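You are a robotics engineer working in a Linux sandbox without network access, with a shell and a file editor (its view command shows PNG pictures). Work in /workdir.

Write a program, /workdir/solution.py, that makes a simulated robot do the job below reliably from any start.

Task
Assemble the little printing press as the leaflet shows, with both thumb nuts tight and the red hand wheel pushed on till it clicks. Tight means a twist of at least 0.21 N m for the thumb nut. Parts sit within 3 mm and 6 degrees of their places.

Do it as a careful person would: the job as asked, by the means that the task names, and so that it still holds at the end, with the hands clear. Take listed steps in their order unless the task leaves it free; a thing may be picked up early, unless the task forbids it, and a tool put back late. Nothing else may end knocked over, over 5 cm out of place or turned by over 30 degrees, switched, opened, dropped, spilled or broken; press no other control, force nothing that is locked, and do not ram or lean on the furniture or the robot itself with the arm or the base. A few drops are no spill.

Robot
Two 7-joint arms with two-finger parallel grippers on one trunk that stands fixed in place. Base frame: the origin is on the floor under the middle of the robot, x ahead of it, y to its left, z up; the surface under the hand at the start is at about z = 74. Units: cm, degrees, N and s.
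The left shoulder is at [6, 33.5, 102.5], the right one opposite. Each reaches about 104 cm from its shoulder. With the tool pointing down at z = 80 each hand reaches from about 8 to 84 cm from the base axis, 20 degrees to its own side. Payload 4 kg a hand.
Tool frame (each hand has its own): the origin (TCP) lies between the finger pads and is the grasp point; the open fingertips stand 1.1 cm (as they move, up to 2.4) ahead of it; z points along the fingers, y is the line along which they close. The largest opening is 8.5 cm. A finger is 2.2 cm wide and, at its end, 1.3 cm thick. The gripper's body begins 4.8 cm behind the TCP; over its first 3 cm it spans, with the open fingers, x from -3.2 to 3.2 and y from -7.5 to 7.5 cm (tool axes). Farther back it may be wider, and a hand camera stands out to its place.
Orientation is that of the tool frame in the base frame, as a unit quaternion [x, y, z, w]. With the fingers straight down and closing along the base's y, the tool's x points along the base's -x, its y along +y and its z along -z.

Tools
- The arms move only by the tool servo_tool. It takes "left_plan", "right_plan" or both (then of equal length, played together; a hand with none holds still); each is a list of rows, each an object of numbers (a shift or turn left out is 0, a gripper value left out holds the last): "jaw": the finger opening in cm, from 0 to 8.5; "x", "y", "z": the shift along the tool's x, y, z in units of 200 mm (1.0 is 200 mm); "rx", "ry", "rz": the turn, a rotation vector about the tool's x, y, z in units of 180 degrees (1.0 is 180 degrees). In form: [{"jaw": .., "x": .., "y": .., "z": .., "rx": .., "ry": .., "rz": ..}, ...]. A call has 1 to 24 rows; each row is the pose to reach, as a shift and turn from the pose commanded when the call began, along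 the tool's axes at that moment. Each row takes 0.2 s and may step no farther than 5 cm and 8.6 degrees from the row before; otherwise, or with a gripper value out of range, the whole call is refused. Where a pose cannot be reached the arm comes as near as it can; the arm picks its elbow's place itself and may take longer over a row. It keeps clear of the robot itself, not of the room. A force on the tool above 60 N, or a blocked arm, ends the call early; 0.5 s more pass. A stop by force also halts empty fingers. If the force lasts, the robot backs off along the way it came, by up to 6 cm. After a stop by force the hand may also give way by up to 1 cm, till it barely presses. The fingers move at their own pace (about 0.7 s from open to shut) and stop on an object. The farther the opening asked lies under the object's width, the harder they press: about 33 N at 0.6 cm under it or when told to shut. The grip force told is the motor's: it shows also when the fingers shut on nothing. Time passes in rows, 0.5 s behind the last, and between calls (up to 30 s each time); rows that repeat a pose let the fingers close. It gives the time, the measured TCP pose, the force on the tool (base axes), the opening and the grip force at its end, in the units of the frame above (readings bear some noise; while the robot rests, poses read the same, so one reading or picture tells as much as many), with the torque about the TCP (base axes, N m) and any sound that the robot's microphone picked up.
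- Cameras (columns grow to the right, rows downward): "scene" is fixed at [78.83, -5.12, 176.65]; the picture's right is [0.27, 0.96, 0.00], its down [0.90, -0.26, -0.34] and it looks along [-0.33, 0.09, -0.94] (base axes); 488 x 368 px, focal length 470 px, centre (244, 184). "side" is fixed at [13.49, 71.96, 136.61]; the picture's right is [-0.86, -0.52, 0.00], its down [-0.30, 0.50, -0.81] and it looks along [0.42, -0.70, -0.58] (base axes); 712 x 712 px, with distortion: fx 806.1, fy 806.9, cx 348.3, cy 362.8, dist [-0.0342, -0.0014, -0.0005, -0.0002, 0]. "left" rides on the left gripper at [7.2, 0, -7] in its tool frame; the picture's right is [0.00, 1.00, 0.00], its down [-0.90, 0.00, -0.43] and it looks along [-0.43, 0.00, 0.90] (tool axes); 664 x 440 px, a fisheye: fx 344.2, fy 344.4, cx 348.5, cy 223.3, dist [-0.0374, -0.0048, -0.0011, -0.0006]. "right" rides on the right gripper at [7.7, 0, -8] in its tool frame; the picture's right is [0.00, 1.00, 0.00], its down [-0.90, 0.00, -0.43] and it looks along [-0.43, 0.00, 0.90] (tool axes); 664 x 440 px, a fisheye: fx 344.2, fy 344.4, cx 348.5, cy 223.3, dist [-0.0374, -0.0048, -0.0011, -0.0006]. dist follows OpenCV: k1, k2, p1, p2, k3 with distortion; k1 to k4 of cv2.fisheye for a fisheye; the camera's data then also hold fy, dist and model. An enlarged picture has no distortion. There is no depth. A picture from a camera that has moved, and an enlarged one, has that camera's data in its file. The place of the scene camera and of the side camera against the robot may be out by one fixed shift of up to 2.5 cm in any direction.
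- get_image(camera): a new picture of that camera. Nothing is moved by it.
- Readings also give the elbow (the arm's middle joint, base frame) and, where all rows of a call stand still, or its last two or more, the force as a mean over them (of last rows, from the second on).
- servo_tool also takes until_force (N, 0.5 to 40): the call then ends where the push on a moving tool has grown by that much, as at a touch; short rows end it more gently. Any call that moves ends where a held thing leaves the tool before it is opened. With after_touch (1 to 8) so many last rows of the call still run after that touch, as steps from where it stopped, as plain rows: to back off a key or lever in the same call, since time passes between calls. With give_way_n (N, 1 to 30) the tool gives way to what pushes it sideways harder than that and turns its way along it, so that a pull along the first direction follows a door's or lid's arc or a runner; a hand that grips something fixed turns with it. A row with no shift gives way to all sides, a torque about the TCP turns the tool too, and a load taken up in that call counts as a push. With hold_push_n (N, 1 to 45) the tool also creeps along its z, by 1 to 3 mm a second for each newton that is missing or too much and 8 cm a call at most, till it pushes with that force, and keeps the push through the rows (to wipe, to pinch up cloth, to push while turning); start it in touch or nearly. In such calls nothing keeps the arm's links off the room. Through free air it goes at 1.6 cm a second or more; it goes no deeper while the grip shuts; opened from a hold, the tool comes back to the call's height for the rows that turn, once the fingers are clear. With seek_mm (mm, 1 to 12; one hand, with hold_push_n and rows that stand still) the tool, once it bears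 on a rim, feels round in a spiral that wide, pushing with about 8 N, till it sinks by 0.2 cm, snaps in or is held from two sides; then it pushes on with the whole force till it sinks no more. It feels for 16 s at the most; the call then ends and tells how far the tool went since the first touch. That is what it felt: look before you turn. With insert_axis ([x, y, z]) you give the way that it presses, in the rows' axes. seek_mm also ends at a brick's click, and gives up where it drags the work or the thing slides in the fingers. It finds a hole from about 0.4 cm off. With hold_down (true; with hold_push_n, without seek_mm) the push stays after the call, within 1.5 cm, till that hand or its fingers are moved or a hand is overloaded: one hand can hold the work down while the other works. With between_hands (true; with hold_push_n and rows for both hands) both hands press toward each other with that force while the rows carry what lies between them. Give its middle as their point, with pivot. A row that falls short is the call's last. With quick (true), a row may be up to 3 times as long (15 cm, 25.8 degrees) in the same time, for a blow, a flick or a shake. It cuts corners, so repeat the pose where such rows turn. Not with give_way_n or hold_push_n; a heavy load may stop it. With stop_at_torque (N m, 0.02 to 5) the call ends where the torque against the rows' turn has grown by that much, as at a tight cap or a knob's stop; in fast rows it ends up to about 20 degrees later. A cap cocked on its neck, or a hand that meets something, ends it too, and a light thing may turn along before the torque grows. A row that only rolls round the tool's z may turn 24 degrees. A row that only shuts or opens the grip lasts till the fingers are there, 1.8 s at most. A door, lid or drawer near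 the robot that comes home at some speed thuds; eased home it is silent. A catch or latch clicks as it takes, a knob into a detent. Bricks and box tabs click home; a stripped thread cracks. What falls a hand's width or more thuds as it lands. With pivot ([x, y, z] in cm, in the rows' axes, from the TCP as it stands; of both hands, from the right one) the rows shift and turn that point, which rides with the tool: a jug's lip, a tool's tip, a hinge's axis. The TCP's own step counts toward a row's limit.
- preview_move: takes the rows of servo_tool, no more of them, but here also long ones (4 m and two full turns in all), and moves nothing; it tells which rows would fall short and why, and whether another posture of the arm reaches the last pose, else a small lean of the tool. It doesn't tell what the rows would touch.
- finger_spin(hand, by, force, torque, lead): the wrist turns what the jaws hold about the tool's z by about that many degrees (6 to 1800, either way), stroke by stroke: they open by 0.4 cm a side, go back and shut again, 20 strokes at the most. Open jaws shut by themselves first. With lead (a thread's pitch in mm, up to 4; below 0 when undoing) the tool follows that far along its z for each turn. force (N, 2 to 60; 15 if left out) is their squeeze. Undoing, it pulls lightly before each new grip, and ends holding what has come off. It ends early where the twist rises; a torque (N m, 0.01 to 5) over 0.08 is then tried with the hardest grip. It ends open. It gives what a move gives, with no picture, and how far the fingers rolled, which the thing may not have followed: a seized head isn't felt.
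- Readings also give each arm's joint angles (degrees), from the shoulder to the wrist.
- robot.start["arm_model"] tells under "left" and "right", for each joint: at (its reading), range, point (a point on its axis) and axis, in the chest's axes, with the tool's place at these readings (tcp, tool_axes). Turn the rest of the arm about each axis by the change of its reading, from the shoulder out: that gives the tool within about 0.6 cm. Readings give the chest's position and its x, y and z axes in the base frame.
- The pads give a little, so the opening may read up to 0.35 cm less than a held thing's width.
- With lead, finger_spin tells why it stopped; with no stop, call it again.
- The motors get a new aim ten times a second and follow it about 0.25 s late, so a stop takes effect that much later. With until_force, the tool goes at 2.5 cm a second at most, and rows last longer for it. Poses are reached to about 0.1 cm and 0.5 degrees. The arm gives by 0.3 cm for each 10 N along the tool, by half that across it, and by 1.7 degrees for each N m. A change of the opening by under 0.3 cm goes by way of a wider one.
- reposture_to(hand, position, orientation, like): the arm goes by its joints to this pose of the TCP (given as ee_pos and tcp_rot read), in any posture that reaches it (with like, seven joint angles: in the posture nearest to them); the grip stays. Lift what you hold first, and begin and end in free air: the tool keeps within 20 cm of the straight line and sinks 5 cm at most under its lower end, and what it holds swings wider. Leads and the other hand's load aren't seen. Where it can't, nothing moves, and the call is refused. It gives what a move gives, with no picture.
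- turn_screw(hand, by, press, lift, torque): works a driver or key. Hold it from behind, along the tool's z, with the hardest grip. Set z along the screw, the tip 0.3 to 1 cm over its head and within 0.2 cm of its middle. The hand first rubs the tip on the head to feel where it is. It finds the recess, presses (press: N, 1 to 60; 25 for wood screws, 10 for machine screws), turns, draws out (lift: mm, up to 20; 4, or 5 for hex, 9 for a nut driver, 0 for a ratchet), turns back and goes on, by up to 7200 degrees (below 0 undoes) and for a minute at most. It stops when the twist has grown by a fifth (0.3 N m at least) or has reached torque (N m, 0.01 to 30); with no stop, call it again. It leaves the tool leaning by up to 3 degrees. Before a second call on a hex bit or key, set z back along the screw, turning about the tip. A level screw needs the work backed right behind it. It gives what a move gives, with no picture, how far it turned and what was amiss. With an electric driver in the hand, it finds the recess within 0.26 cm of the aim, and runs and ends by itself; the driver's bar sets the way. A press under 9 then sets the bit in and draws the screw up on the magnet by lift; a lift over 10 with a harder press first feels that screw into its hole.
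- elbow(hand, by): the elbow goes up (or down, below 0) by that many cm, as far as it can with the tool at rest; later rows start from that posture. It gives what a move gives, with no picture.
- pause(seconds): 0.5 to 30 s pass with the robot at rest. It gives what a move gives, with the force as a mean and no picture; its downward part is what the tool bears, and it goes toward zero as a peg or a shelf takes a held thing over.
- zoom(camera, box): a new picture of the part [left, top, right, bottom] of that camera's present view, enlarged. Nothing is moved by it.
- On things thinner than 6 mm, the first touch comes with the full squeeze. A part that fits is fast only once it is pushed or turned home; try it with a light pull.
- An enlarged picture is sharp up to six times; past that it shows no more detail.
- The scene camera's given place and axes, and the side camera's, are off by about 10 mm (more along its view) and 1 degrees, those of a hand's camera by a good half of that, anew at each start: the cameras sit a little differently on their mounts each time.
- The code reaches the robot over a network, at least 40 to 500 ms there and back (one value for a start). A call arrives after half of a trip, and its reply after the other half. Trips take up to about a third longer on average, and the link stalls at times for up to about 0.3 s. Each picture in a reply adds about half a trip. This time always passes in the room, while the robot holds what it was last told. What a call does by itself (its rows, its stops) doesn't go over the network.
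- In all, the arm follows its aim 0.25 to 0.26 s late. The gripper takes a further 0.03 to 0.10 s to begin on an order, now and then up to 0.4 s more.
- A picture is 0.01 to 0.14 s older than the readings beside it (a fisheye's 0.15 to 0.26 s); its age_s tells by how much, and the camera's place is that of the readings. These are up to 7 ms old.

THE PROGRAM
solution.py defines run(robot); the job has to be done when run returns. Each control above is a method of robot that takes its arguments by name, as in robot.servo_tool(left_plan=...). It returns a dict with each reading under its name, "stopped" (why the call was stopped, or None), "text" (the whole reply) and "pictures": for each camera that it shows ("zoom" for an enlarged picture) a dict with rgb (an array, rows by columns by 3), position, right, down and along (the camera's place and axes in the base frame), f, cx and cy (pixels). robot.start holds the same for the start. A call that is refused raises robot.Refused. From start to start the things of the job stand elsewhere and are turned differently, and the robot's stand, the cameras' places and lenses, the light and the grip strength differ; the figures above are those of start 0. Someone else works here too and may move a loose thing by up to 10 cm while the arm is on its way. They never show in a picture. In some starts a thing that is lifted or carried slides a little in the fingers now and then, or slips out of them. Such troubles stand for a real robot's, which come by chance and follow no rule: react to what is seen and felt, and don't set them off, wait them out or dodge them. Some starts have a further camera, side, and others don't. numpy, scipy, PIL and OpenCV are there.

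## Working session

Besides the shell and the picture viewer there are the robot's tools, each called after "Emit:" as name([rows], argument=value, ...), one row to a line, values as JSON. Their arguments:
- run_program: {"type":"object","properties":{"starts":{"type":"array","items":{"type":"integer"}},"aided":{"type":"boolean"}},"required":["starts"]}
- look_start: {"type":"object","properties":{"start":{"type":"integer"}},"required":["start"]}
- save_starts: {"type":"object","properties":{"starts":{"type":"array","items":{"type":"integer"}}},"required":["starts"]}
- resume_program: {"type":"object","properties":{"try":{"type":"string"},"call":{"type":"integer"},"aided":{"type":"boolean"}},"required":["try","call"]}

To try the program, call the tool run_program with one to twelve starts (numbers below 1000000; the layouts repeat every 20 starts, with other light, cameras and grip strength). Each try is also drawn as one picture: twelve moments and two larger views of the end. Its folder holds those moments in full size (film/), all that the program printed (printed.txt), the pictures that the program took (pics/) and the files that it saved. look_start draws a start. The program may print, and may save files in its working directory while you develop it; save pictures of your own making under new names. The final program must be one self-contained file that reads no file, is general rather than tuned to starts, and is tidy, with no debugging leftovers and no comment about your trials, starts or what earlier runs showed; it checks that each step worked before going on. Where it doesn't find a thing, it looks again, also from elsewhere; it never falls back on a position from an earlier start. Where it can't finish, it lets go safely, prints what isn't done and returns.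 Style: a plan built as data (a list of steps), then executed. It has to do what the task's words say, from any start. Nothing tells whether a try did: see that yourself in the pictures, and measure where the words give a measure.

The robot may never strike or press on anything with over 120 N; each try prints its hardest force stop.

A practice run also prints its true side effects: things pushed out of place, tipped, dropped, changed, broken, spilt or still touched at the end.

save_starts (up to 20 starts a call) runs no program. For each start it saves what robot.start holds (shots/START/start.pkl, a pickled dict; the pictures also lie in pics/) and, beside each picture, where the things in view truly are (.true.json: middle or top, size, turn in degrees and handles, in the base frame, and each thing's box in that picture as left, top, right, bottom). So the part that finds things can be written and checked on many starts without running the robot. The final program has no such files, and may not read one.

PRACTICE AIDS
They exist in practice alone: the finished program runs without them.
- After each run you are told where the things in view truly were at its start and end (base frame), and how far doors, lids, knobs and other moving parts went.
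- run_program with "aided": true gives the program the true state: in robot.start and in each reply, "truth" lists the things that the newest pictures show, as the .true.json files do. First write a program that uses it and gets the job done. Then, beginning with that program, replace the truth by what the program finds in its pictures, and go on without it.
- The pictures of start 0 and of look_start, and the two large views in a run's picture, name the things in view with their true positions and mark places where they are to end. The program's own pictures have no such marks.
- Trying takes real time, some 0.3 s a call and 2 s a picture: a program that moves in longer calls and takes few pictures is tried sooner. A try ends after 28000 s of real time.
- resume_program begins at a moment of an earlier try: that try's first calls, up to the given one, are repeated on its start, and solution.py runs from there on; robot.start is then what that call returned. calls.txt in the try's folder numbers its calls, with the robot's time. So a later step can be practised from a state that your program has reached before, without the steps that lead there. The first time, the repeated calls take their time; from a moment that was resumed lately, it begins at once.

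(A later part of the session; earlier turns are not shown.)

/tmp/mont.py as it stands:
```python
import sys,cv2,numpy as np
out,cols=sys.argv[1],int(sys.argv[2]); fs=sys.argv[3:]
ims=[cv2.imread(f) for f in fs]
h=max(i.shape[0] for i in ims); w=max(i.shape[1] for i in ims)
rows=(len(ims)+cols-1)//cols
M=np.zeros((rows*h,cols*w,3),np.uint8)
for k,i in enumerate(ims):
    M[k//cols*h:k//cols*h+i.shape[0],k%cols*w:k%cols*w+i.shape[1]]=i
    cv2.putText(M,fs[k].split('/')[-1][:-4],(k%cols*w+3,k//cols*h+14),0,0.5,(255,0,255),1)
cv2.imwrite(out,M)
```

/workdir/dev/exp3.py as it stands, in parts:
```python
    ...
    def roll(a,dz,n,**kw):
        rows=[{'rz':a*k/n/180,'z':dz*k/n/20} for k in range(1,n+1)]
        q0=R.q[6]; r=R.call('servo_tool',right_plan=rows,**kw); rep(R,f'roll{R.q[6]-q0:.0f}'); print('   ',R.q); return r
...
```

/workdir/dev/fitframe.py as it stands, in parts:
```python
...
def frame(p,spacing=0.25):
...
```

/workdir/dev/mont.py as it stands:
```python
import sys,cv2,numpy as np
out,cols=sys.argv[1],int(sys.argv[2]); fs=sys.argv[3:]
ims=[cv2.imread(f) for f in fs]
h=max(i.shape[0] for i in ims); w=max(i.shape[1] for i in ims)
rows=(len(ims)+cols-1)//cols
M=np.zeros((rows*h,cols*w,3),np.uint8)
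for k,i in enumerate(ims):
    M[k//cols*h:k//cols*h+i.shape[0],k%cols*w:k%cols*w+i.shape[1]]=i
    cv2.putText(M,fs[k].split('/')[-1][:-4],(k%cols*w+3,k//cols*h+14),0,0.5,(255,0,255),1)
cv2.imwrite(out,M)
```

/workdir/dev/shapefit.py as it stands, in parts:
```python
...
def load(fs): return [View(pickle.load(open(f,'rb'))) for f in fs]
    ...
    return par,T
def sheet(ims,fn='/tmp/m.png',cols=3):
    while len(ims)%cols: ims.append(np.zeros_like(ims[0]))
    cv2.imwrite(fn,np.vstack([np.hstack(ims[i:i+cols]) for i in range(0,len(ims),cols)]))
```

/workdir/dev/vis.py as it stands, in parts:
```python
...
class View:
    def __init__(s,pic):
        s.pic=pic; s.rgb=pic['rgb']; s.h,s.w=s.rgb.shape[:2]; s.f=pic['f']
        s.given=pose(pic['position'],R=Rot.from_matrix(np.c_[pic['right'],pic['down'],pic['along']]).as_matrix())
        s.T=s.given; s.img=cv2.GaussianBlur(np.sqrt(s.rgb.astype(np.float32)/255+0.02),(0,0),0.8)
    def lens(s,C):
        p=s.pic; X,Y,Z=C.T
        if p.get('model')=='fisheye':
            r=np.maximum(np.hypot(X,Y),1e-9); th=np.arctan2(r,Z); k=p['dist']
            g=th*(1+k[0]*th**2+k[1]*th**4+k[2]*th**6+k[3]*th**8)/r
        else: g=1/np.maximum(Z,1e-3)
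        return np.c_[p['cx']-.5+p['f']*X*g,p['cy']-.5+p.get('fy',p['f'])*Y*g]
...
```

```bash
mkdir -p /workdir/src; cd /workdir/src; cat > a_geo.py <<'E'
"""Assembles the little printing press as its leaflet shows.

The hand cameras are calibrated on the press frame. Each part is then found by colour, measured by
fitting its edges, picked up, measured again in the fingers, set in under a force guard and checked.
Poses are 4 x 4 matrices; units are cm, degrees, N and N m.
"""
from dataclasses import dataclass
from itertools import product

import cv2
import numpy as np
from scipy.spatial import ConvexHull
from scipy.spatial.transform import Rotation

inv, norm = np.linalg.inv, np.linalg.norm


class Setback(Exception):
    """A step did not work out this time."""


# ---------------------------------------------------------------------------------------- geometry

def pose(position=(0, 0, 0), axes=np.eye(3)):
    T = np.eye(4)
    T[:3, :3], T[:3, 3] = axes, position
    return T


def shift(x=0.0, y=0.0, z=0.0):
    return pose((x, y, z))


def spin(vector):
    return cv2.Rodrigues(np.asarray(vector, float))[0]


def turn(axis, degrees):
    return pose(axes=spin(np.eye(3)["xyz".index(axis)] * np.radians(degrees)))


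def rotvec(axes):
    return Rotation.from_matrix(axes[:3, :3]).as_rotvec()


def angle(a, b):
    """The angle between the orientations of two poses."""
    return np.degrees(np.arccos(np.clip(((a[:3, :3] * b[:3, :3]).sum() - 1) / 2, -1, 1)))


def apart(a, b):
    return norm(a[:3, 3] - b[:3, 3])


def apply(T, points):
    return np.asarray(points, float) @ T[:3, :3].T + T[:3, 3]


def unit(vectors):
    return vectors / np.maximum(norm(vectors, axis=-1, keepdims=True), 1e-9)


def box(xs, ys, zs):
    return np.array(list(product(xs, ys, zs)), float)


def prism(xs, outline):
    return np.array([(x, y, z) for x in xs for y, z in outline], float)


def lathe(profile, axis="z", centre=(0, 0, 0), sides=36):
    a = (np.arange(sides) + 0.5) * 2 * np.pi / sides
    points = np.vstack([np.c_[r * np.cos(a), r * np.sin(a), np.full(sides, h)] for h, r in profile])
    return np.roll(points, "xyz".index(axis) + 1, axis=1) + centre


def oblong(xs, ys, z):
    return box(xs, ys, [z])[[0, 1, 3, 2]]


class Shape:
    """A body of convex pieces, with sample points along its edges and along marks on its faces."""

    def __init__(self, pieces, marks=(), spacing=0.2):
        self.pieces, self.corners, self.planes = pieces, np.vstack(pieces), []
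        self.radius = norm(self.corners, axis=1).max()
        edges = []
        for corners in pieces:
            hull = ConvexHull(corners)
            self.planes.append(np.unique(hull.equations.round(5), axis=0))
            normals = hull.equations[:, :3]
            edges += [(*corners[np.delete(hull.simplices[i], c)], normals[i], normals[j])
                      for (i, c), j in np.ndenumerate(hull.neighbors)
                      if j > i and normals[i] @ normals[j] < 0.9999]
        samples = self._sampled(edges, spacing)
        points, _, first, second = samples
        buried = self.holds(points + 0.02 * first - 0.004 * second)
        buried |= self.holds(points + 0.02 * second - 0.004 * first)
        samples = samples[:, ~buried]
        for loop, normal in marks:
            lines = [(a, b, normal, normal) for a, b in zip(loop, np.roll(loop, -1, 0))]
            samples = np.concatenate([samples, self._sampled(lines, spacing)], axis=1)
        self.points, self.tangents, self.first, self.second = samples
        bend = (self.first * self.second).sum(1)
        self.sharp = (bend < 0.6) | (bend > 0.9999)

    @staticmethod
    def _sampled(edges, spacing):
        rows = []
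        for a, b, first, second in edges:
            count = max(1, round(norm(b - a) / spacing))
            along = unit(b - a)
            rows += [(a + (b - a) * (i + 0.5) / count, along, first, second) for i in range(count)]
        return np.array(rows, float).transpose(1, 0, 2)

    def holds(self, points):
        return np.any([(points @ p[:, :3].T + p[:, 3]).max(1) < 0 for p in self.planes], axis=0)

    def entries(self, origins, directions, margin=0.0):
        """How many of its lengths each ray runs until it enters the body; infinite for a miss."""
        nearest = np.full(len(origins), np.inf)
        for planes in self.planes:
            outside = origins @ planes[:, :3].T + planes[:, 3] - margin
            rate = directions @ planes[:, :3].T
            crossing = -outside / np.where(rate == 0, 1e-12, rate)
            enter = np.where(rate < 0, crossing, 0).max(1).clip(0)
            leave = np.where(rate >= 0, crossing, np.inf).min(1)
            nearest = np.minimum(nearest, np.where(enter < leave, enter, np.inf))
        return nearest

    def hides(self, eye, points, margin=-0.012):
        return self.entries(points, eye - points, margin) < 1

    def visible(self, eye):
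        """Which edge samples an eye sees as outline or as a sharp edge."""
        sight = eye - self.points
        a, b = (sight * self.first).sum(1), (sight * self.second).sum(1)
        index = np.flatnonzero((a * b < 0) | (self.sharp & (a > 0) & (b > 0)))
        return index[~self.hides(eye, self.points[index])]

E
cat > b_view.py <<'E'

# ------------------------------------------------------------------------------------------ vision

def to_pixels(lens, points):
    """Projects points given in the camera's own axes."""
    x, y, z = np.moveaxis(points, -1, 0)
    if lens.get("model") == "fisheye":
        r = np.maximum(np.hypot(x, y), 1e-9)
        theta = np.minimum(np.arctan2(r, z), 1.4)
        gain = theta * np.polyval([*lens["dist"][::-1], 1], theta ** 2) / r
    else:
        gain = 1 / np.maximum(z, 1e-3)
    return np.stack([lens["cx"] - 0.5 + lens["f"] * x * gain,
                     lens["cy"] - 0.5 + lens.get("fy", lens["f"]) * y * gain], axis=-1)


def camera_pose(picture):
    axes = np.c_[picture["right"], picture["down"], picture["along"]]
    return pose(picture["position"], Rotation.from_matrix(axes).as_matrix())


def sample(image, pixels):
    pixels = pixels.astype(np.float32)
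    return cv2.remap(image, pixels[..., 0], pixels[..., 1], cv2.INTER_LINEAR,
                     borderMode=cv2.BORDER_REPLICATE)


class View:
    """A hand camera's picture, the tool's pose at that time and the bodies that may hide things."""

    def __init__(self, picture, arm, tool, blockers):
        self.picture, self.arm, self.tool, self.blockers = picture, arm, tool, blockers
        self.rgb = cv2.GaussianBlur(picture["rgb"].astype(np.float32), (0, 0), 0.9)
        self.tone = np.sqrt(self.rgb / 255 + 0.02)
        self.size = np.array(self.rgb.shape[1::-1])

    @property
    def camera(self):
        return self.tool @ self.arm.mount

    @property
    def eye(self):
        return self.camera[:3, 3]

    def project(self, points):
        return to_pixels(self.picture, apply(inv(self.camera), points))

    def sees(self, points):
        pixels = self.project(points)
        free = ((pixels > 5) & (pixels < self.size - 6)).all(1)
        for shape, T in self.blockers:
            free &= ~shape.hides(apply(inv(T), self.eye), apply(inv(T), points), 0.0)
        return free

    def edges(self, shape, T, reach):
        """For the shape's visible edge samples: where they are, the way across each edge, how far
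        that way the picture's own edge lies, and how clear it is."""
        index = shape.visible(apply(inv(T), self.eye))
        index = index[self.sees(apply(T, shape.points[index]))]
        if not len(index):
            return np.zeros((0, 3)), np.zeros((0, 3)), np.zeros(0), np.zeros(0)
        points, tangents = apply(T, shape.points[index]), shape.tangents[index] @ T[:3, :3].T
        across = unit(np.cross(points - self.eye, tangents))
        pixels = self.project(points)
        along = unit(self.project(points + 0.01 * tangents) - pixels)
        normal = along[:, ::-1] * [1, -1]
        scale = ((self.project(points + 0.01 * across) - pixels) * normal).sum(1) / 0.01
        span = max(1.5, reach * np.abs(scale).mean())
        steps = np.arange(-np.ceil(span) - 2, np.ceil(span) + 2.1, 0.5)
        lines = pixels[:, None] + steps[:, None] * normal[:, None]
        profile = sum(sample(self.tone, lines + side * along[:, None]) for side in (-1.5, 0, 1.5)) / 3
        slope = norm(profile[:, 2:] - profile[:, :-2], axis=2)
        before, here, after, steps = slope[:, :-2], slope[:, 1:-1], slope[:, 2:], steps[2:-2]
        merit = np.minimum(here, 0.1 + 0.2 * here) * np.exp(-0.7 * (steps / span) ** 2)
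        merit *= (here >= after) & (here > before)
        best = np.arange(len(index)), merit.argmax(1)
        curve = np.minimum(before[best] - 2 * here[best] + after[best], -1e-6)
        offset = steps[best[1]] + 0.25 * (before[best] - after[best]) / curve
        return points, across, offset / scale, np.clip(here[best] / 0.04, 0, 1) * (merit[best] > 0)


def fit(shape, T, views, reaches, stiffness=0.0, axes=np.eye(3), calibrate=False):
    """Moves a shape until its edges lie on those in the views. The stiffness holds its shifts and
    turns along the given axes back; with calibrate, the camera's mount is fitted along with it."""
    count = 12 if calibrate else 6
    hold = np.r_[np.broadcast_to(stiffness, 6), np.zeros(count - 6)]
    moved = np.zeros(count)
    for reach in reaches:
        rows, offsets, weights = [], [], []
        for view in views:
            points, across, offset, clarity = view.edges(shape, T, reach)
            row = [across @ axes, np.cross(points - T[:3, 3], across) @ axes]
            if calibrate:
                own = view.camera[:3, :3]
                row += [-across @ own, -np.cross(points - view.eye, across) @ own]
            rows.append(np.hstack(row))
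            offsets.append(offset)
            weights.append(clarity)
        J, offset, clarity = np.vstack(rows), np.hstack(offsets), np.hstack(weights)
        step = np.zeros(count)
        for power in (1, 1, 2, 2, 2):
            weight = clarity / (1 + ((offset - J @ step) / (0.3 * reach)) ** 2) ** power
            step = np.linalg.solve(J.T @ (J * weight[:, None]) + np.diag(hold + 0.05),
                                   J.T @ (weight * offset) - hold * moved)
        moved += step
        T = pose(T[:3, 3] + axes @ step[:3], spin(axes @ step[3:6]) @ T[:3, :3])
        if calibrate:
            views[0].arm.mount = views[0].arm.mount @ pose(step[6:9], spin(step[9:]))
    return T


def support(shape, T, views, tolerance=0.05):
    """The share of a shape's visible edges that the pictures bear out."""
    found = [view.edges(shape, T, 2 * tolerance)[2:] for view in views]
    offset, clarity = np.hstack(found)
    return (np.minimum(2 * clarity, 1) * np.exp(-(offset / tolerance) ** 2)).sum() / max(len(offset), 25)


def is_green(rgb):
    return rgb[..., 1] + 8 > 1.22 * (rgb[..., 0] + 8)


def hull_measures(pixels):
    moments = cv2.moments(cv2.convexHull(pixels.astype(np.float32)))
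    return np.array([moments["m10"], moments["m01"]]) / moments["m00"], moments["m00"]


def frame_in(view, T):
    """The press frame's pose from one enlarged picture, beginning with its green silhouette."""
    green = cv2.morphologyEx(is_green(view.rgb).astype(np.uint8), cv2.MORPH_OPEN, np.ones((5, 5)))
    outlines = cv2.findContours(green, cv2.RETR_EXTERNAL, cv2.CHAIN_APPROX_NONE)[0]
    if not outlines:
        return T, 0.0
    middle, area = hull_measures(max(outlines, key=cv2.contourArea)[:, 0])
    casting = FRAME.corners[FRAME.corners[:, 2] < 9.9]
    best = T, 0.0
    for yaw in (0, 8, -8, 18, -18, 30, -30, 45, -45):
        guess = T @ turn("z", yaw)
        for _ in range(6):
            drawn, drawn_area = hull_measures(view.project(apply(guess, casting)))
            centre = apply(inv(view.camera), apply(guess, (0, 0, 3)))
            slide = np.r_[(middle - drawn) * centre[2] / view.picture["f"], 0]
            step = (centre + slide) * np.clip(np.sqrt(drawn_area / area), 0.9, 1.1) - centre
            guess = pose(view.camera[:3, :3] @ step) @ guess
        guess = fit(FRAME, guess, [view], (0.6, 0.5, 0.4, 0.3, 0.2, 0.12, 0.08))
        best = max(best, (guess, support(FRAME, guess, [view], 0.07)), key=lambda pair: pair[1])
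        if best[1] > 0.6:
            break
    return best

E
cat > c_models.py <<'E'

# ------------------------------------------------------------------------------------- the press

def press_frame():
    pieces = [box((-6, 6), (-9.5, 9.5), (0, 0.7))]
    for i, j in product((-1, 1), repeat=2):
        cheek = (3.62 * i, 4.8 * i)
        pin = [(9.83, 0.39), (12.26, 0.39), (12.36, 0.31)] if i == j else \
              [(9.83, 0.38), (10.52, 0.38), (10.67, 0.23)]
        pieces += [
            prism(cheek, [(0.666 * j, 0.7), (4.2 * j, 0.7), (2.89 * j, 9.83), (0.9 * j, 9.83), (0.666 * j, 9.61)]),
            box(cheek, (0.45 * j, 0.666 * j), (0.7, 7.18)),
            box((2.93 * i, 3.38 * i), (6.13 * j, 7.06 * j), (4.12, 4.52)),
            lathe(pin, centre=(4.2 * i, 2 * j, 0), sides=16)]
    for i in (-1, 1):
        pieces += [box((3.62 * i, 4.8 * i), (-0.45, 0.45), (0.7, 2.33)),
                   box((-3.38, 3.38), (6.13 * i, 7.06 * i), (0.7, 4.12))]
    return Shape(pieces, [(oblong((-5.88, -5.06), (-2.2, 2.2), 0.7), UP)], 0.3)


def roller(body, shoulder, near_end, journal):
    def rod(start, end, radius, bevel):
        return lathe([(start, radius - bevel), (start + bevel, radius),
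                      (end - bevel, radius), (end, radius - bevel)], "x")
    return Shape([rod(-body, body, 1.4, 0.08), rod(-shoulder, shoulder, 0.8, 0.1),
                  rod(near_end, 5.0, journal, 0.16)])


UP = np.array([0.0, 0.0, 1.0])
FRAME = press_frame()
STEEL = roller(2.82, 3.4, -5.0, 0.4)
RUBBER = roller(2.9, 3.47, -7.4, 0.6)
BED = Shape([box((-2.8, 2.8), (-8.8, 8.8), (-0.55, 0.55))],
            [(oblong((-1.88, 1.88), (-7.69, -3.54), 0.55), UP)])
FERN = Shape([box((-1.8, 1.8), (-2, 2), (-0.7, 0.7))], spacing=0.12)
BEARING = Shape([box((0.67 * i, 1.03 * i), (-0.98, 0.98), (-0.8, 0.8)) for i in (-1, 1)]
                + [box((-0.67, 0.67), (-0.56, 0.56), (-0.8, 0.8))], spacing=0.1)
PLATE = Shape([box((-5.2, 5.2), (-2.9, 2.9), (-0.5, 0.5))],
              [(lathe([(0.5 * k, 0.466)], centre=(4.2 * i, 2 * j, 0), sides=16), k * UP)
               for i, j, k in product((-1, 1), repeat=3)])
NUT = Shape([lathe([(-0.36, 1.5), (0.85, 1.5)], sides=12), lathe([(-0.85, 0.8), (-0.36, 0.8)], sides=24)],
            [(lathe([(0.85 * k, 0.44)], sides=20), k * UP) for k in (-1, 1)], 0.12)
WHEEL = Shape([lathe([(-1.6, 2.7), (-1.4, 2.9), (-0.4, 2.9), (-0.2, 2.7)], "x", sides=48),
               lathe([(-0.2, 1.1), (1.6, 1.1)], "x")],
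              [(lathe([(1.6, 0.64)], "x", sides=20), np.array([1.0, 0.0, 0.0]))])
LEAFLET = Shape([box((0, 19.5), (-21.5, 21.5), (0,)).tolist() + box((8.5, 11), (-21.5, 21.5), (27,)).tolist()
                 + np.zeros((8, 3))], spacing=5.0)

E
cat > d_arm.py <<'E'

# ---------------------------------------------------------------------------------------- the arms

DOWN = turn("y", 180)
FINGER = Shape([prism((-1.15, 1.15), [(0, 0), (1.35, 0), (1.6, -3.3), (0, -3.3)]),
                prism((-1.5, 1.5), [(0, -3.3), (1.6, -3.3), (3.3, -4.5), (3.3, -6.5), (0, -6.5)])], spacing=0.4)
HAND = Shape([box((-3.2, 3.2), (-3.8, 3.8), (-6.4, -5.0)), box((-2, 2), (-7.2, 7.2), (-10, -5.0)),
              lathe([(-6.4, 3.8), (-12, 3.8), (-13, 4.7), (-24, 4.7)], sides=16),
              box((5.7, 9.7), (-2, 2), (-10.5, -5.8)), box((-6.5, 6), (-2.5, 2.5), (-13, -9))], spacing=0.7)


def fingertip(opening):
    """How far the fingertips stand ahead of the TCP; they swing on an arc as they close."""
    return 2.4 - 5.72 * (0.9947 - np.sqrt(1 - (opening / 11.44 - 0.1028) ** 2))


def finger_poses(opening):
    return [turn("z", side) @ shift(0, opening / 2, fingertip(opening)) for side in (0, 180)]


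def hand_points(opening):
    return np.vstack([HAND.points] + [apply(T, np.r_[FINGER.points, FINGER.corners]) for T in finger_poses(opening)])


def heading(T):
    """The turn about the vertical that is contained in a rotation."""
    x, y, z, w = Rotation.from_matrix(T[:3, :3]).as_quat()
    return (np.degrees(2 * np.arctan2(z, w)) + 180) % 360 - 180


def route(start, goal, step=4.0, swing=7.5, long_way=False):
    """Poses along the straight line from start to goal, turning the short or the long way round."""
    change = goal @ inv(start)
    yaw = heading(change)
    lean = rotvec(turn("z", -yaw) @ change)
    if long_way:
        yaw -= np.copysign(360, yaw)
    count = int(np.ceil(max(apart(start, goal) / step, np.hypot(yaw, np.degrees(norm(lean))) / swing, 1)))
    return [pose(start[:3, 3] + f * (goal - start)[:3, 3],
                 spin(UP * np.radians(f * yaw)) @ spin(f * lean) @ start[:3, :3])
            for f in np.arange(1, count + 1) / count]


class Terrain:
    """The height of whatever stands on the table, on a fine grid."""
    CELL, CORNER, SIZE = 0.1, np.array([0.0, -85.0]), (1200, 1700)

    def __init__(self, level, bodies=()):
        self.height = np.full(self.SIZE, level, np.float32)
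        for shape, T in bodies:
            corners = self.cells(apply(T, shape.corners))
            cells = np.mgrid[corners[0].min():corners[0].max() + 1, corners[1].min():corners[1].max() + 1]
            xy = (cells.reshape(2, -1).T + 0.5) * self.CELL + self.CORNER
            above = np.c_[xy, np.full(len(xy), 200.0)]
            self.raise_to(np.c_[xy, 200 - shape.entries(apply(inv(T), above), -T[2:3, :3])])

    def cells(self, points):
        return tuple(((points[:, :2] - self.CORNER) / self.CELL).astype(int).clip(0, np.array(self.SIZE) - 1).T)

    def raise_to(self, points):
        np.maximum.at(self.height, self.cells(points), points[:, 2].astype(np.float32))

    def clears(self, points, above=0.0, beside=0.0):
        nudges = [(0, 0, 0)] + [(x, y, 0) for x, y in product((-beside, beside), repeat=2) if beside]
        return all((points[:, 2] - self.height[self.cells(points + nudge)]).min() >= above for nudge in nudges)


class Arm:
    """One arm with its gripper and camera."""

    def __init__(self, robot, name, readings):
        self.robot, self.name, self.readings = robot, name, readings
        self.side = 1 if name == "left" else -1
        model = robot.start["arm_model"][name]
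        chest = pose(robot.start["chest position"], np.transpose(robot.start["chest axes"]))
        self.zero, (self.low, self.high) = np.array(model["at"]), np.transpose(model["range"])
        self.pivots, self.axes = apply(chest, model["point"]), unit(np.array(model["axis"]) @ chest[:3, :3].T)
        self.home = chest @ pose(model["tcp"], Rotation.from_matrix(np.transpose(model["tool_axes"])).as_matrix())
        self.lens = robot.start["pictures"][name]
        self.stated_mount = self.mount = inv(self.pose) @ camera_pose(self.lens)

    def reading(self, key):
        return np.array(self.readings[f"{self.name}_{key}"], float)

    @property
    def pose(self):
        return pose(self.reading("ee_pos"), Rotation.from_quat(self.reading("tcp_rot")).as_matrix())

    @property
    def joints(self):
        return self.reading("joint angles")

    @property
    def gap(self):
        return float(self.reading("finger_gap"))

    def forward(self, joints):
        """The tool's pose and the Jacobian at these joint angles."""
        T, pivots, axes = np.eye(4), [], []
        for pivot, axis, change in zip(self.pivots, self.axes, np.radians(joints - self.zero)):
            pivots.append(apply(T, pivot))
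            axes.append(T[:3, :3] @ axis)
            R = spin(axis * change)
            T = T @ pose(pivot - R @ pivot, R)
        T = T @ self.home
        return T, np.hstack([np.cross(axes, T[:3, 3] - np.array(pivots)) / 30, axes]).T

    def follow(self, joints, poses):
        """The least room left to any joint's stop along the poses, and the joint angles at the end."""
        room = np.inf
        for goal in poses:
            for _ in range(8):
                T, J = self.forward(joints)
                error = np.r_[(goal - T)[:3, 3] / 30, cv2.Rodrigues(goal[:3, :3] @ T[:3, :3].T)[0][:, 0]]
                if norm(error) < 2e-3:
                    break
                joints = joints + np.degrees(J.T @ np.linalg.solve(J @ J.T + 1e-4 * np.eye(6), error))
            else:
                return -np.inf, joints
            room = min(room, (joints - self.low).min(), (self.high - joints).min())
        return room, joints

    def command(self, control, **arguments):
        reply = getattr(self.robot, control)(**arguments)
        self.readings.update(reply)
        return reply

    def servo(self, rows, **options):
        return self.command("servo_tool", **{f"{self.name}_plan": rows}, **options)

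    def play(self, poses, jaw=None, **options):
        """Runs through the poses; returns the last reply."""
        for first in range(0, len(poses), 24):
            rows = []
            for T in inv(self.pose) @ np.array(poses[first:first + 24]):
                values = np.r_[T[:3, 3] / 20, rotvec(T) / np.pi].tolist()
                rows.append(dict(zip(("x", "y", "z", "rx", "ry", "rz"), values)))
                if jaw is not None:
                    rows[-1]["jaw"] = float(jaw)
            reply = self.servo(rows, **options)
            if reply["stopped"]:
                break
        return reply

    def move(self, goal, step=2.0, **options):
        return self.play(route(self.pose, goal, step), **options)

    def set_jaw(self, opening):
        self.servo([{"jaw": float(np.clip(opening, 0, 8.5))}])

    def way(self, goal, terrain, body, floor, start=None):
        """Plans up, across and down to the goal, with the body's points clear of the terrain and
        above the floor on the way across. Gives the legs and the end's joint angles, or None."""
        T, joints = start or (self.pose, self.joints)
        for extra in (0, 3, 6, 10, 15, 22):
            high = [shift(z=max(0, floor + extra - apply(end, body)[:, 2].min())) @ end for end in (T, goal)]
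            options = []
            for long_way in (False, True):
                across = route(*high, long_way=long_way)
                if not all(terrain.clears(apply(at, body), 1.0, 1.0) for at in across):
                    continue
                legs = [route(T, high[0], 2.5), across, route(high[1], goal, 2.5)]
                room, end = self.follow(joints, [at for leg in legs for at in leg[::-1][::2][::-1]])
                if room > 10:
                    return legs, end
                options.append((room, legs, end))
            room, legs, end = max(options, key=lambda option: option[0], default=(-np.inf, None, None))
            if room > 3:
                return legs, end
        return None

    def travel(self, legs, jaw=None):
        for leg in legs:
            if apart(self.pose, leg[-1]) > 0.3 or angle(self.pose, leg[-1]) > 1 or len(leg) > 2:
                reply = self.play(leg, jaw)
                if reply["stopped"]:
                    raise Setback(f"the {self.name} arm was stopped: {reply['stopped']}")

    def aimed(self, target, sight, distance, yaw, pitch):
        """The tool's pose from which the camera, pitched from straight down and turned by the yaw,
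        has the target along the line of sight."""
        camera_lean = np.degrees(np.arccos(self.stated_mount[2, 2]))
        axes = (turn("z", yaw) @ turn("y", camera_lean - pitch) @ DOWN)[:3, :3]
        return pose(target - distance * unit(np.array(sight, float)) - axes @ self.mount[:3, 3], axes)

    def view_of(self, picture, bodies=()):
        tool = pose(self.pose[:3, 3], (camera_pose(picture) @ inv(self.stated_mount))[:3, :3])
        return View(picture, self, tool, [(FINGER, tool @ T) for T in finger_poses(self.gap)] + list(bodies))

    def look(self, target=None, radius=0.0, bodies=()):
        """The camera's whole picture or, with a target, an enlarged one of that radius round it."""
        self.command("pause", seconds=0.5)
        if target is None:
            return self.view_of(self.robot.get_image(camera=self.name)["pictures"][self.name], bodies)
        point = apply(inv(self.pose @ self.mount), target)
        size = np.array(self.lens["rgb"].shape[1::-1])
        half = int(np.clip(self.lens["f"] * np.arctan(radius / norm(point)), 30, size.min() // 2 - 1))
        middle = to_pixels(self.lens, point).clip(half, size - half).astype(int)
        reply = self.robot.zoom(camera=self.name, box=np.r_[middle - half, middle + half].tolist())
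        return self.view_of(reply["pictures"]["zoom"], bodies)

E
cat > /workdir/dev/core.py <<'E'
import os,glob,pickle,json,sys
os.environ.setdefault('OPENBLAS_NUM_THREADS','1')
for f in sorted(glob.glob('/workdir/src/[a-z]_*.py')): exec(compile(open(f).read(),f,'exec'))
def draw(view,shape,T,img=None,tol=0.04):
    img=np.ascontiguousarray(view.picture['rgb'][:,:,::-1]).copy() if img is None else img
    P,a,o,c=view.edges(shape,T,0.08)
    for (u,v),oo,g in zip(view.project(P),o,c):
        good=abs(oo)<tol and g>0.25
        cv2.circle(img,(int(u*16),int(v*16)),16,(255,255,0) if good else (255,0,255),-1,cv2.LINE_AA,4)
    return img
def sheet(ims,fn='/tmp/m.png',cols=4,size=None,labels=None):
    ims=[cv2.resize(i,(size,int(size*i.shape[0]/i.shape[1])),interpolation=cv2.INTER_AREA) if size else i.copy() for i in ims]
    h=max(i.shape[0] for i in ims); w=max(i.shape[1] for i in ims)
    M=np.zeros(((len(ims)+cols-1)//cols*h,cols*w,3),np.uint8)
    for k,i in enumerate(ims):
        if i.ndim==2: i=np.dstack([i]*3)
        M[k//cols*h:k//cols*h+i.shape[0],k%cols*w:k%cols*w+i.shape[1]]=i
        if labels: cv2.putText(M,str(labels[k]),(k%cols*w+3,k//cols*h+14),0,0.5,(255,0,255),1,cv2.LINE_AA)
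    cv2.imwrite(fn,M)
class FakeRobot:
    def __init__(s,start): s.start=start
def truth_of(s):
    th={}
    for f in glob.glob(f'/workdir/shots/{s}/pics/*.true.json'):
        for t in json.load(open(f))['things']: th[(t['name'],tuple(t['centre']))]=t
    return list(th.values())
E
cd /workdir; python dev/mont.py /tmp/m.png 3 runs/007_start0/*_held_z0.png runs/008_start0/nut_held_z0.png runs/009_start0/wheel_held_z0.png runs/006_start0/nut2_z0.png; cat > /tmp/t.py <<'E'
import time; t=time.time()
exec(open('/workdir/dev/core.py').read()); print(time.time()-t, len(FRAME.points), len(hand_points(3)))
st=pickle.load(open('/workdir/shots/0/start.pkl','rb'))
for h,pat in (('right','f??_z0'),('left','g??_z0')):
    A=Arm(FakeRobot(st),h,dict(st)); V=[]
    for f in sorted(glob.glob(f'/workdir/runs/006_start0/{pat}.pkl')):
        p=pickle.load(open(f,'rb')); A.readings=p['rd']; v=A.view_of(p); V.append(v); t=time.time()
        T,s=frame_in(v,shift(48,2,74.6)); print(f[-10:],T[:3,3].round(2),np.degrees(rotvec(T)).round(2),round(s,2),round(time.time()-t,2))
t=time.time(); G=Terrain(74.6,[(FRAME,T),(LEAFLET,shift(71,0,74))]); print(time.time()-t,G.height.max())
E
python /tmp/t.py
```

```text
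1.487931251525879 1768 1053
f00_z0.pkl [46.43 -5.52 55.  ] [ 0.7  -2.76  1.47] 0.19 1.74
f01_z0.pkl [52.03  0.12 71.76] [-1.72  2.97  0.7 ] 0.28 2.05
f02_z0.pkl [49.89  0.16 74.94] [-0.55  0.44  0.3 ] 0.83 0.22
f03_z0.pkl [51.28 -0.14 73.97] [-1.52 -0.75 -4.04] 0.36 1.96
f04_z0.pkl [ 49.77 -10.28  54.84] [-2.52  0.86 29.35] 0.15 1.64
f05_z0.pkl [ 54.49 -14.47  57.88] [ 0.39  0.17 18.57] 0.2 1.66
f06_z0.pkl [39.76 -2.1  51.73] [ 2.65 -0.92 45.13] 0.16 1.62
f07_z0.pkl [48.59 -0.92 72.44] [-2.46 -2.67  1.38] 0.3 1.91
f08_z0.pkl [50.2  -0.27 75.1 ] [ 0.02 -0.45  0.47] 0.81 0.25
f09_z0.pkl [40.98  2.43 48.93] [ 2.18  1.98 45.22] 0.22 1.66
f10_z0.pkl [49.29  5.61 68.12] [-3.8   0.76 17.38] 0.26 1.75
f11_z0.pkl [50.03 -0.3  74.91] [-0.25 -0.49  0.24] 0.88 0.17
f12_z0.pkl [49.86 -0.16 75.02] [-0.51 -0.21  0.35] 0.84 0.17
g00_z0.pkl [50.92  0.19 72.14] [0.18 0.21 0.71] 0.79 0.19
g01_z0.pkl [48.88 -5.96 60.39] [ -1.15   0.9  -42.84] 0.22 1.23
g02_z0.pkl [50.34 -1.77 72.65] [0.08 0.14 0.71] 0.87 0.21
g03_z0.pkl [47.86 -0.98 68.64] [-2.57 -0.48 -0.37] 0.27 1.75
g04_z0.pkl [49.25  5.49 63.2 ] [-0.3  -0.48 42.36] 0.24 1.57
0.5171487331390381 101.0
```

View /tmp/m.png

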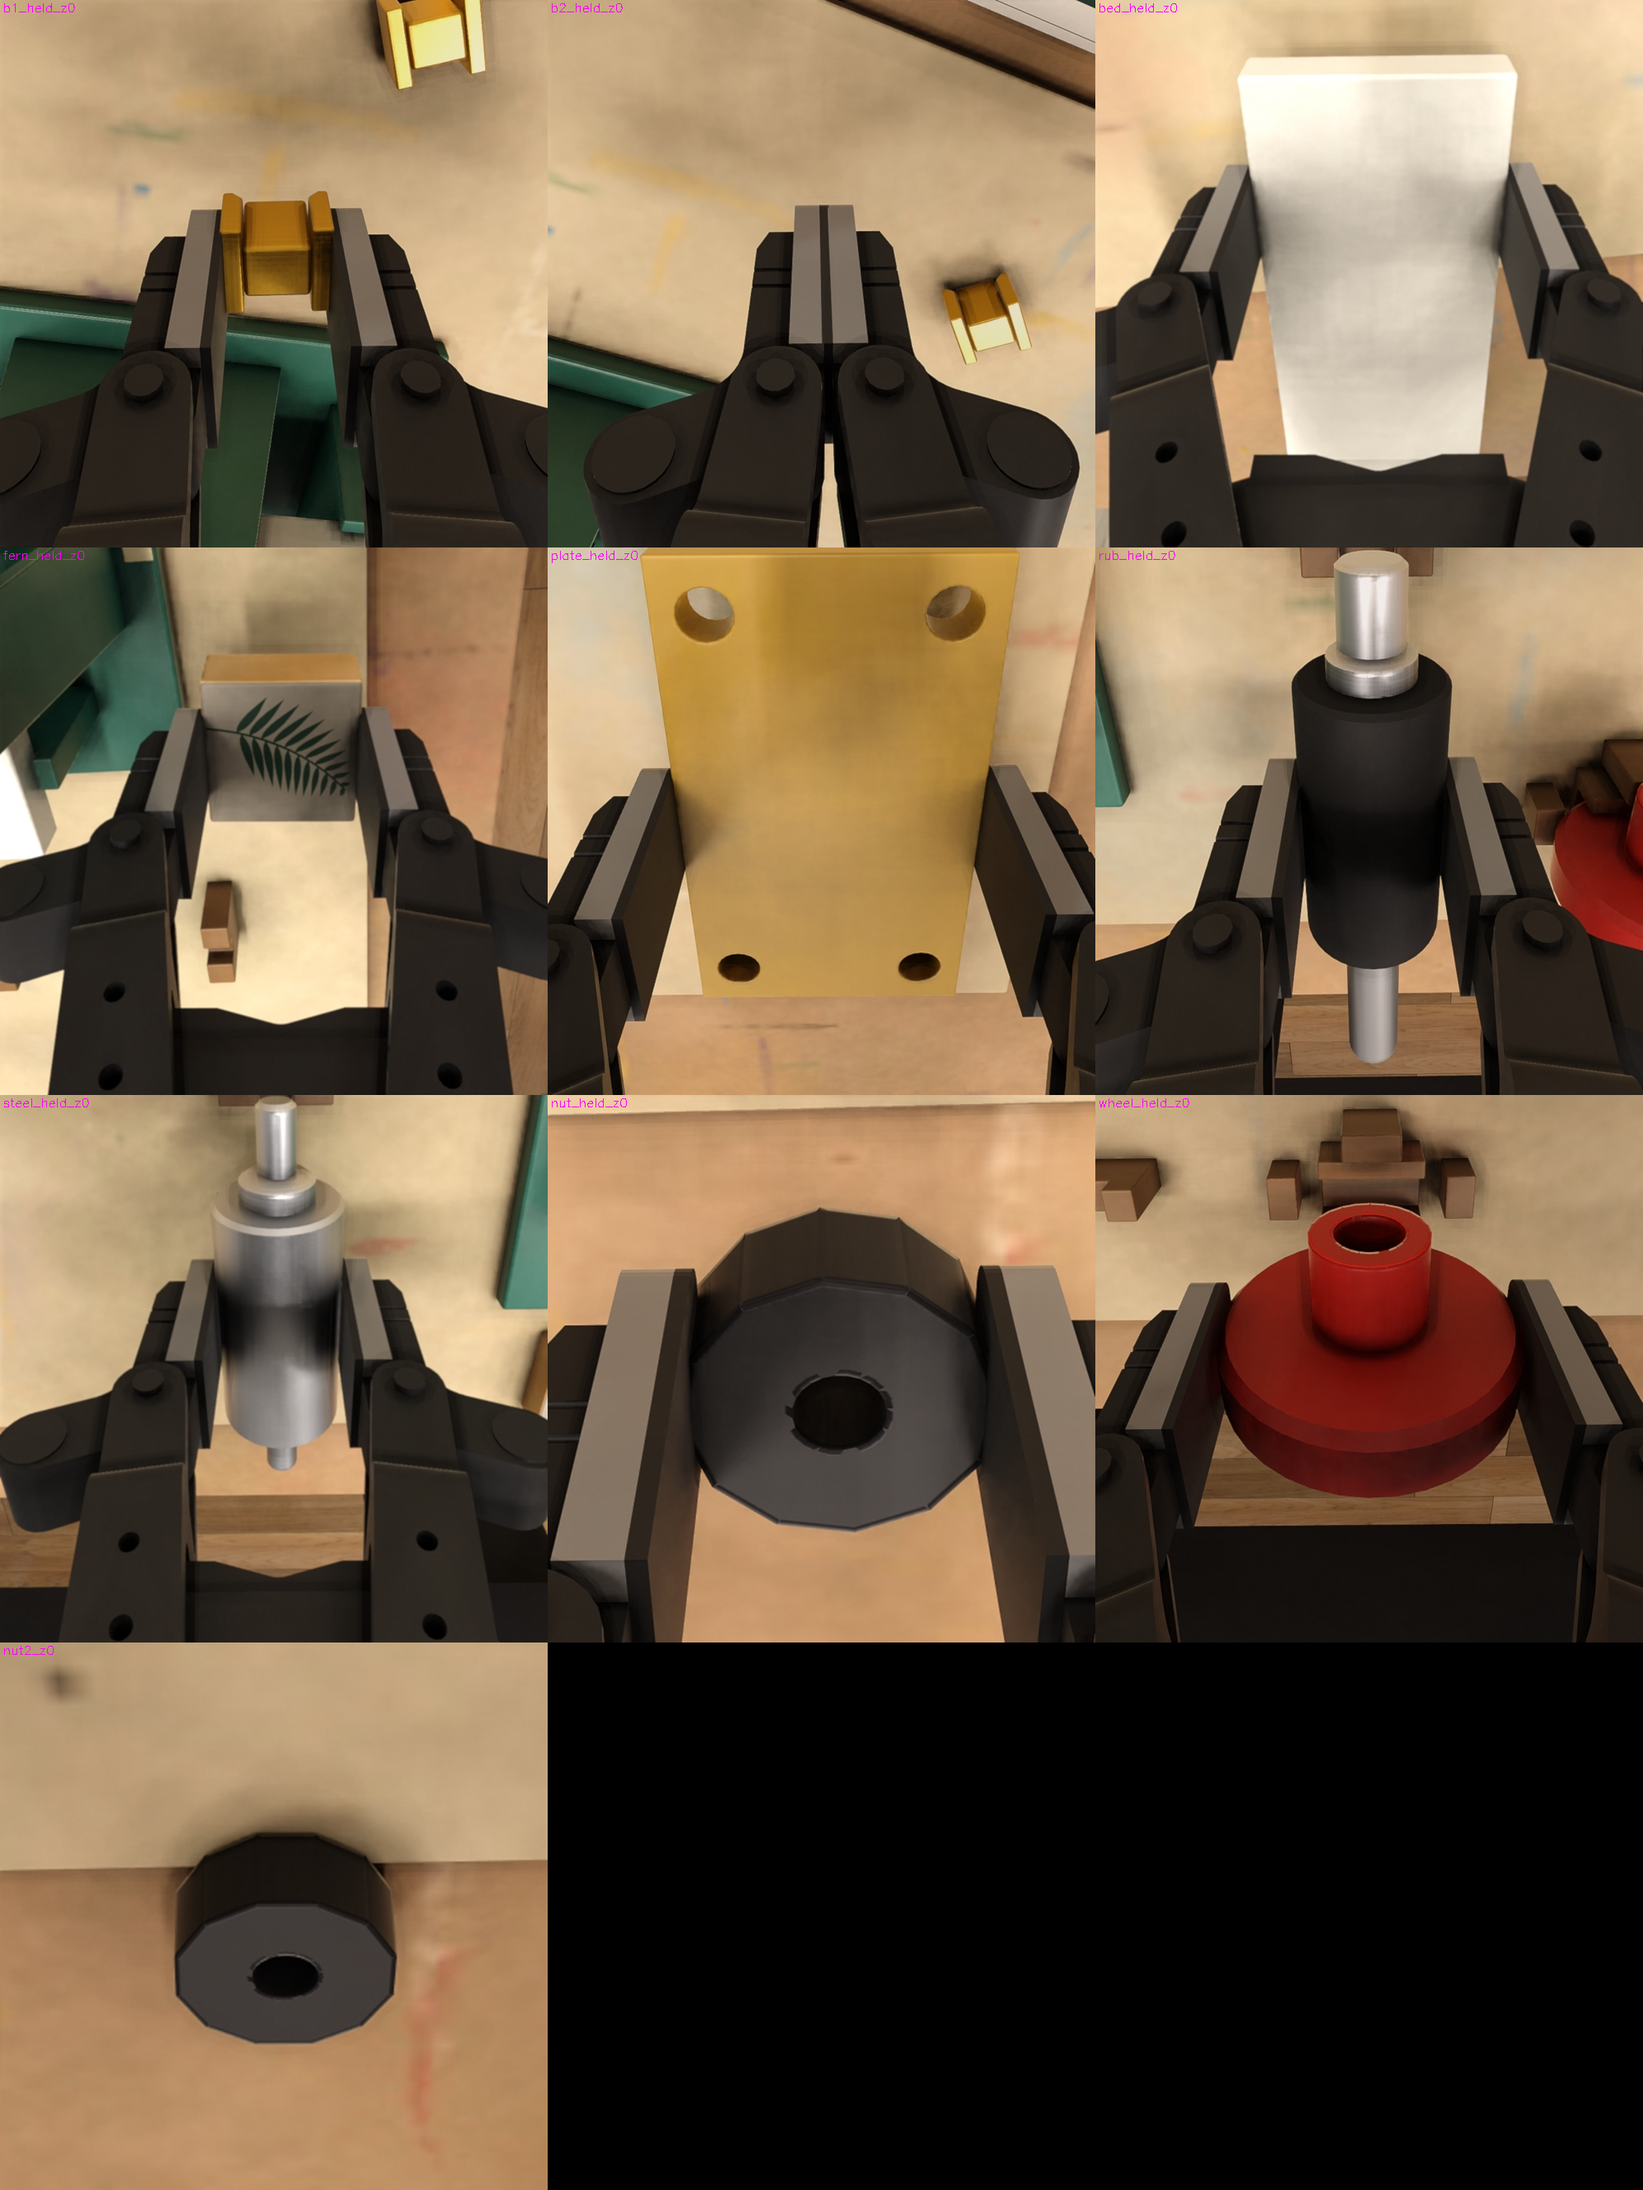

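```bash
cd /workdir; cat > /tmp/t.py <<'E'
exec(open('/workdir/dev/core.py').read())
ims=[]
for n in 'f00 f01 f03 f04 f07 f09 g01 g04'.split():
    p=pickle.load(open(f'/workdir/runs/006_start0/{n}_z0.pkl','rb')); rgb=cv2.GaussianBlur(p['rgb'].astype(np.float32),(0,0),.9)
    ims+=[p['rgb'][:,:,::-1],is_green(rgb).astype(np.uint8)*255]
sheet(ims,size=330,cols=4)
E
python /tmp/t.py
```

```text
(no output)
```

View /tmp/m.png

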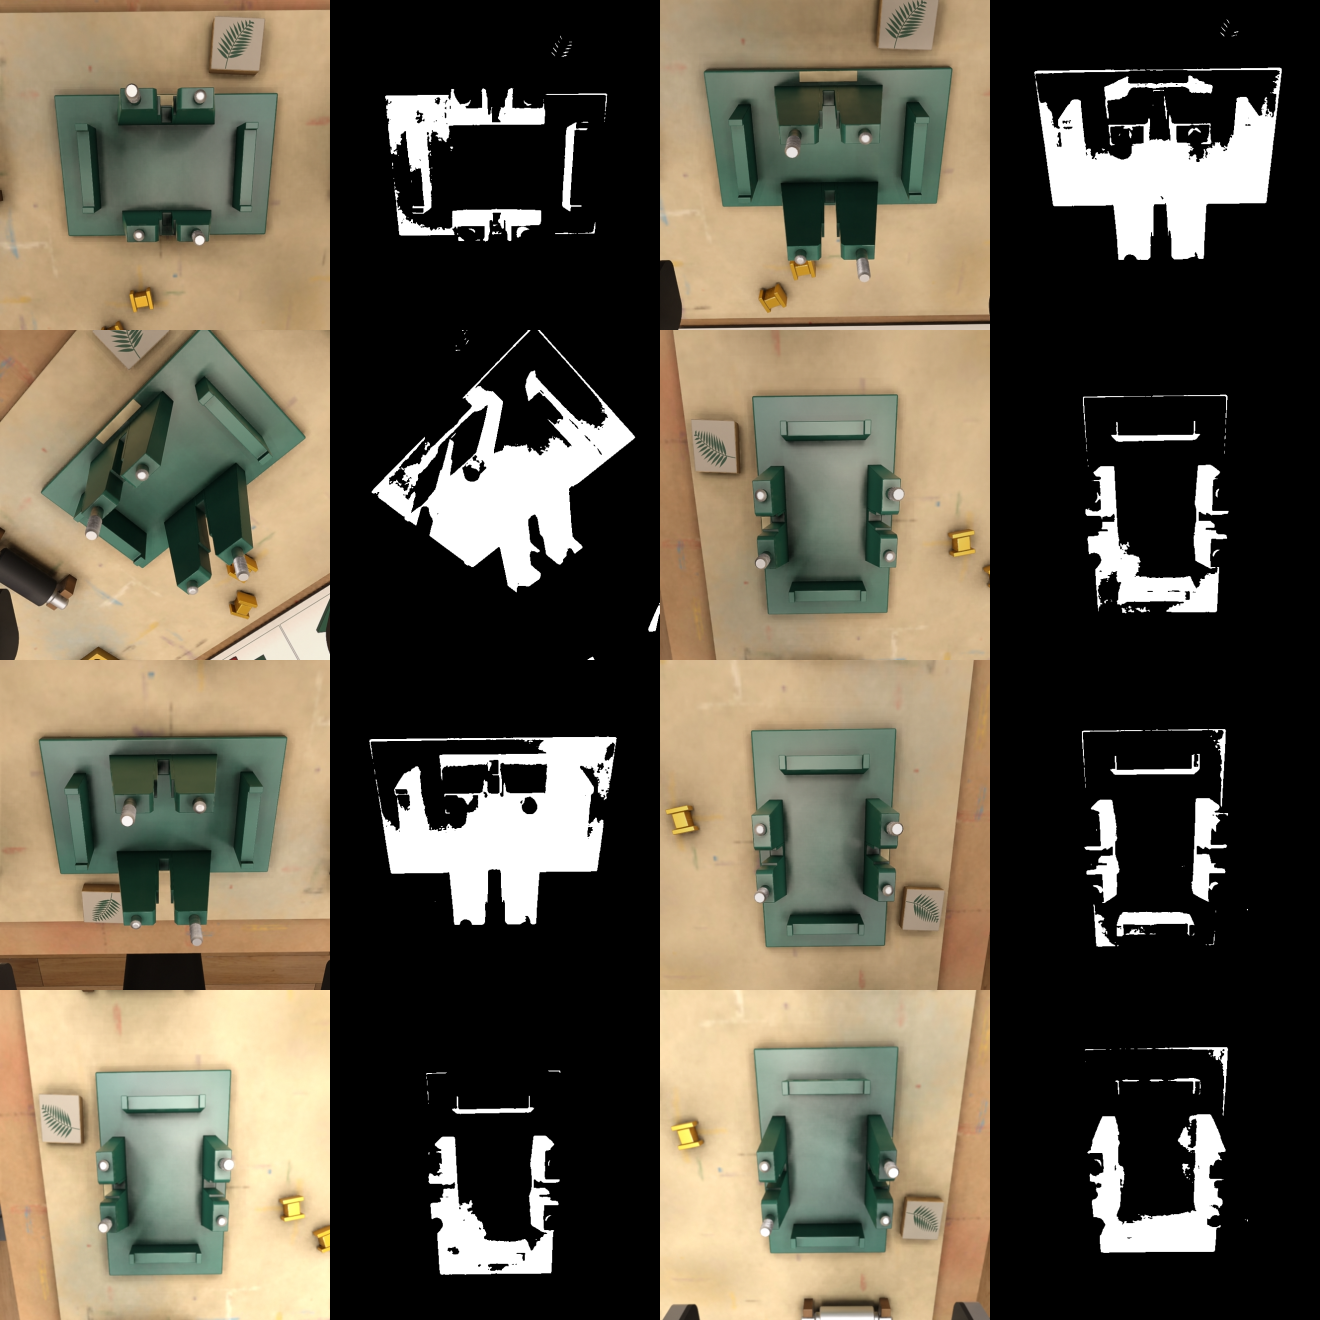

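```bash
cd /workdir; cat > /tmp/t.py <<'E'
exec(open('/workdir/dev/core.py').read())
import collections
S=collections.defaultdict(list); B=[]
for s in range(20):
    st=pickle.load(open(f'shots/{s}/start.pkl','rb'))
    for h in ('left','right'):
        rgb=st['pictures'][h]['rgb'].astype(np.float32); th=json.load(open(f'shots/{s}/pics/000_{h}.true.json'))['things']
        fr=[t for t in th if 'frame' in t['name']][0]; l,t_,r,b=fr['box']
        bd=[t for t in th if 'board' in t['name']][0]['box']
        reg=rgb[max(0,t_-10):b+30,max(0,l-60):r+60].reshape(-1,3); reg=reg[(reg[:,0]>reg[:,1]*.98)&(reg[:,1]>60)]
        ref=np.median(reg,0); B.append(ref)
        for t in th:
            l,t0,r,b=t['box']; u,v=(l+r)//2,(t0+b)//2
            if not(5<u<659 and 5<v<280) or 'board' in t['name'] or 'leaflet' in t['name']: continue
            k=max(1,min(r-l,b-t0)//4)
            px=rgb[v-k:v+k+1,u-k:u+k+1].reshape(-1,3)
            if not len(px): continue
            L=np.log((px+8)/(ref+8)); S[t['name']].append(np.median(np.c_[L[:,1],L[:,1]-L[:,0],L[:,2]-L[:,1]],0))
B=np.array(B); print(B.astype(int).tolist())
L=np.log(B+8); print('board g-r,b-g',np.percentile(np.c_[L[:,1]-L[:,0],L[:,2]-L[:,1]],[0,10,50,90,100],axis=0).round(2).T)
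for k,v in S.items(): print(k,len(v)); print(np.percentile(v,[0,10,50,90,100],axis=0).round(2).T)
E
python /tmp/t.py
```

```text
[[222, 197, 154], [213, 183, 141], [169, 159, 132], [216, 195, 160], [174, 156, 125], [179, 157, 125], [254, 238, 185], [214, 197, 156], [165, 148, 114], [169, 149, 112], [245, 232, 208], [210, 188, 156], [190, 178, 161], [162, 150, 131], [171, 153, 122], [170, 157, 126], [201, 184, 143], [184, 164, 125], [196, 172, 133], [197, 171, 132], [162, 144, 116], [170, 155, 129], [213, 192, 155], [224, 204, 166], [135, 121, 96], [220, 195, 151], [253, 220, 169], [220, 194, 150], [209, 187, 152], [196, 177, 147], [176, 152, 121], [203, 179, 145], [160, 144, 117], [171, 148, 118], [227, 208, 174], [233, 216, 182], [177, 152, 115], [175, 160, 125], [201, 172, 138], [197, 167, 134]]
board g-r,b-g [[-0.16 -0.14 -0.11 -0.07 -0.05]
 [-0.27 -0.25 -0.21 -0.17 -0.1 ]]
steel roller 38
[[-0.35 -0.21  0.01  0.29  0.42]
 [ 0.02  0.05  0.08  0.1   0.14]
 [ 0.06  0.11  0.18  0.22  0.25]]
rubber roller 40
[[-1.44 -1.29 -1.15 -1.01 -0.92]
 [ 0.    0.01  0.06  0.08  0.11]
 [ 0.    0.09  0.19  0.23  0.25]]
press bed 37
[[0.07 0.17 0.27 0.38 0.42]
 [0.05 0.07 0.08 0.11 0.14]
 [0.11 0.15 0.17 0.2  0.25]]
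fern printing block 34
[[-0.41 -0.39 -0.28 -0.19 -0.1 ]
 [ 0.03  0.05  0.1   0.19  0.22]
 [ 0.02  0.04  0.08  0.1   0.12]]
brass bearing 71
[[-0.7  -0.41 -0.1   0.17  0.28]
 [-0.25 -0.2  -0.13 -0.01  0.05]
 [-0.99 -0.89 -0.77 -0.53 -0.01]]
top plate 39
[[-0.17 -0.01  0.07  0.1   0.13]
 [-0.12 -0.11 -0.09 -0.05  0.06]
 [-0.57 -0.55 -0.47 -0.39 -0.32]]
thumb nut 69
[[-2.94 -1.43 -1.05 -0.64 -0.51]
 [-0.1   0.03  0.07  0.09  0.19]
 [-0.01  0.18  0.21  0.24  0.25]]
red hand wheel 37
[[-3.11 -1.12 -0.89 -0.76 -0.59]
 [-1.01 -0.85 -0.75 -0.61  0.15]
 [ 0.03  0.04  0.1   0.15  0.21]]
hand press frame 39
[[-0.8  -0.67 -0.49 -0.29 -0.14]
 [ 0.24  0.31  0.44  0.57  0.61]
 [ 0.08  0.09  0.12  0.16  0.19]]
```

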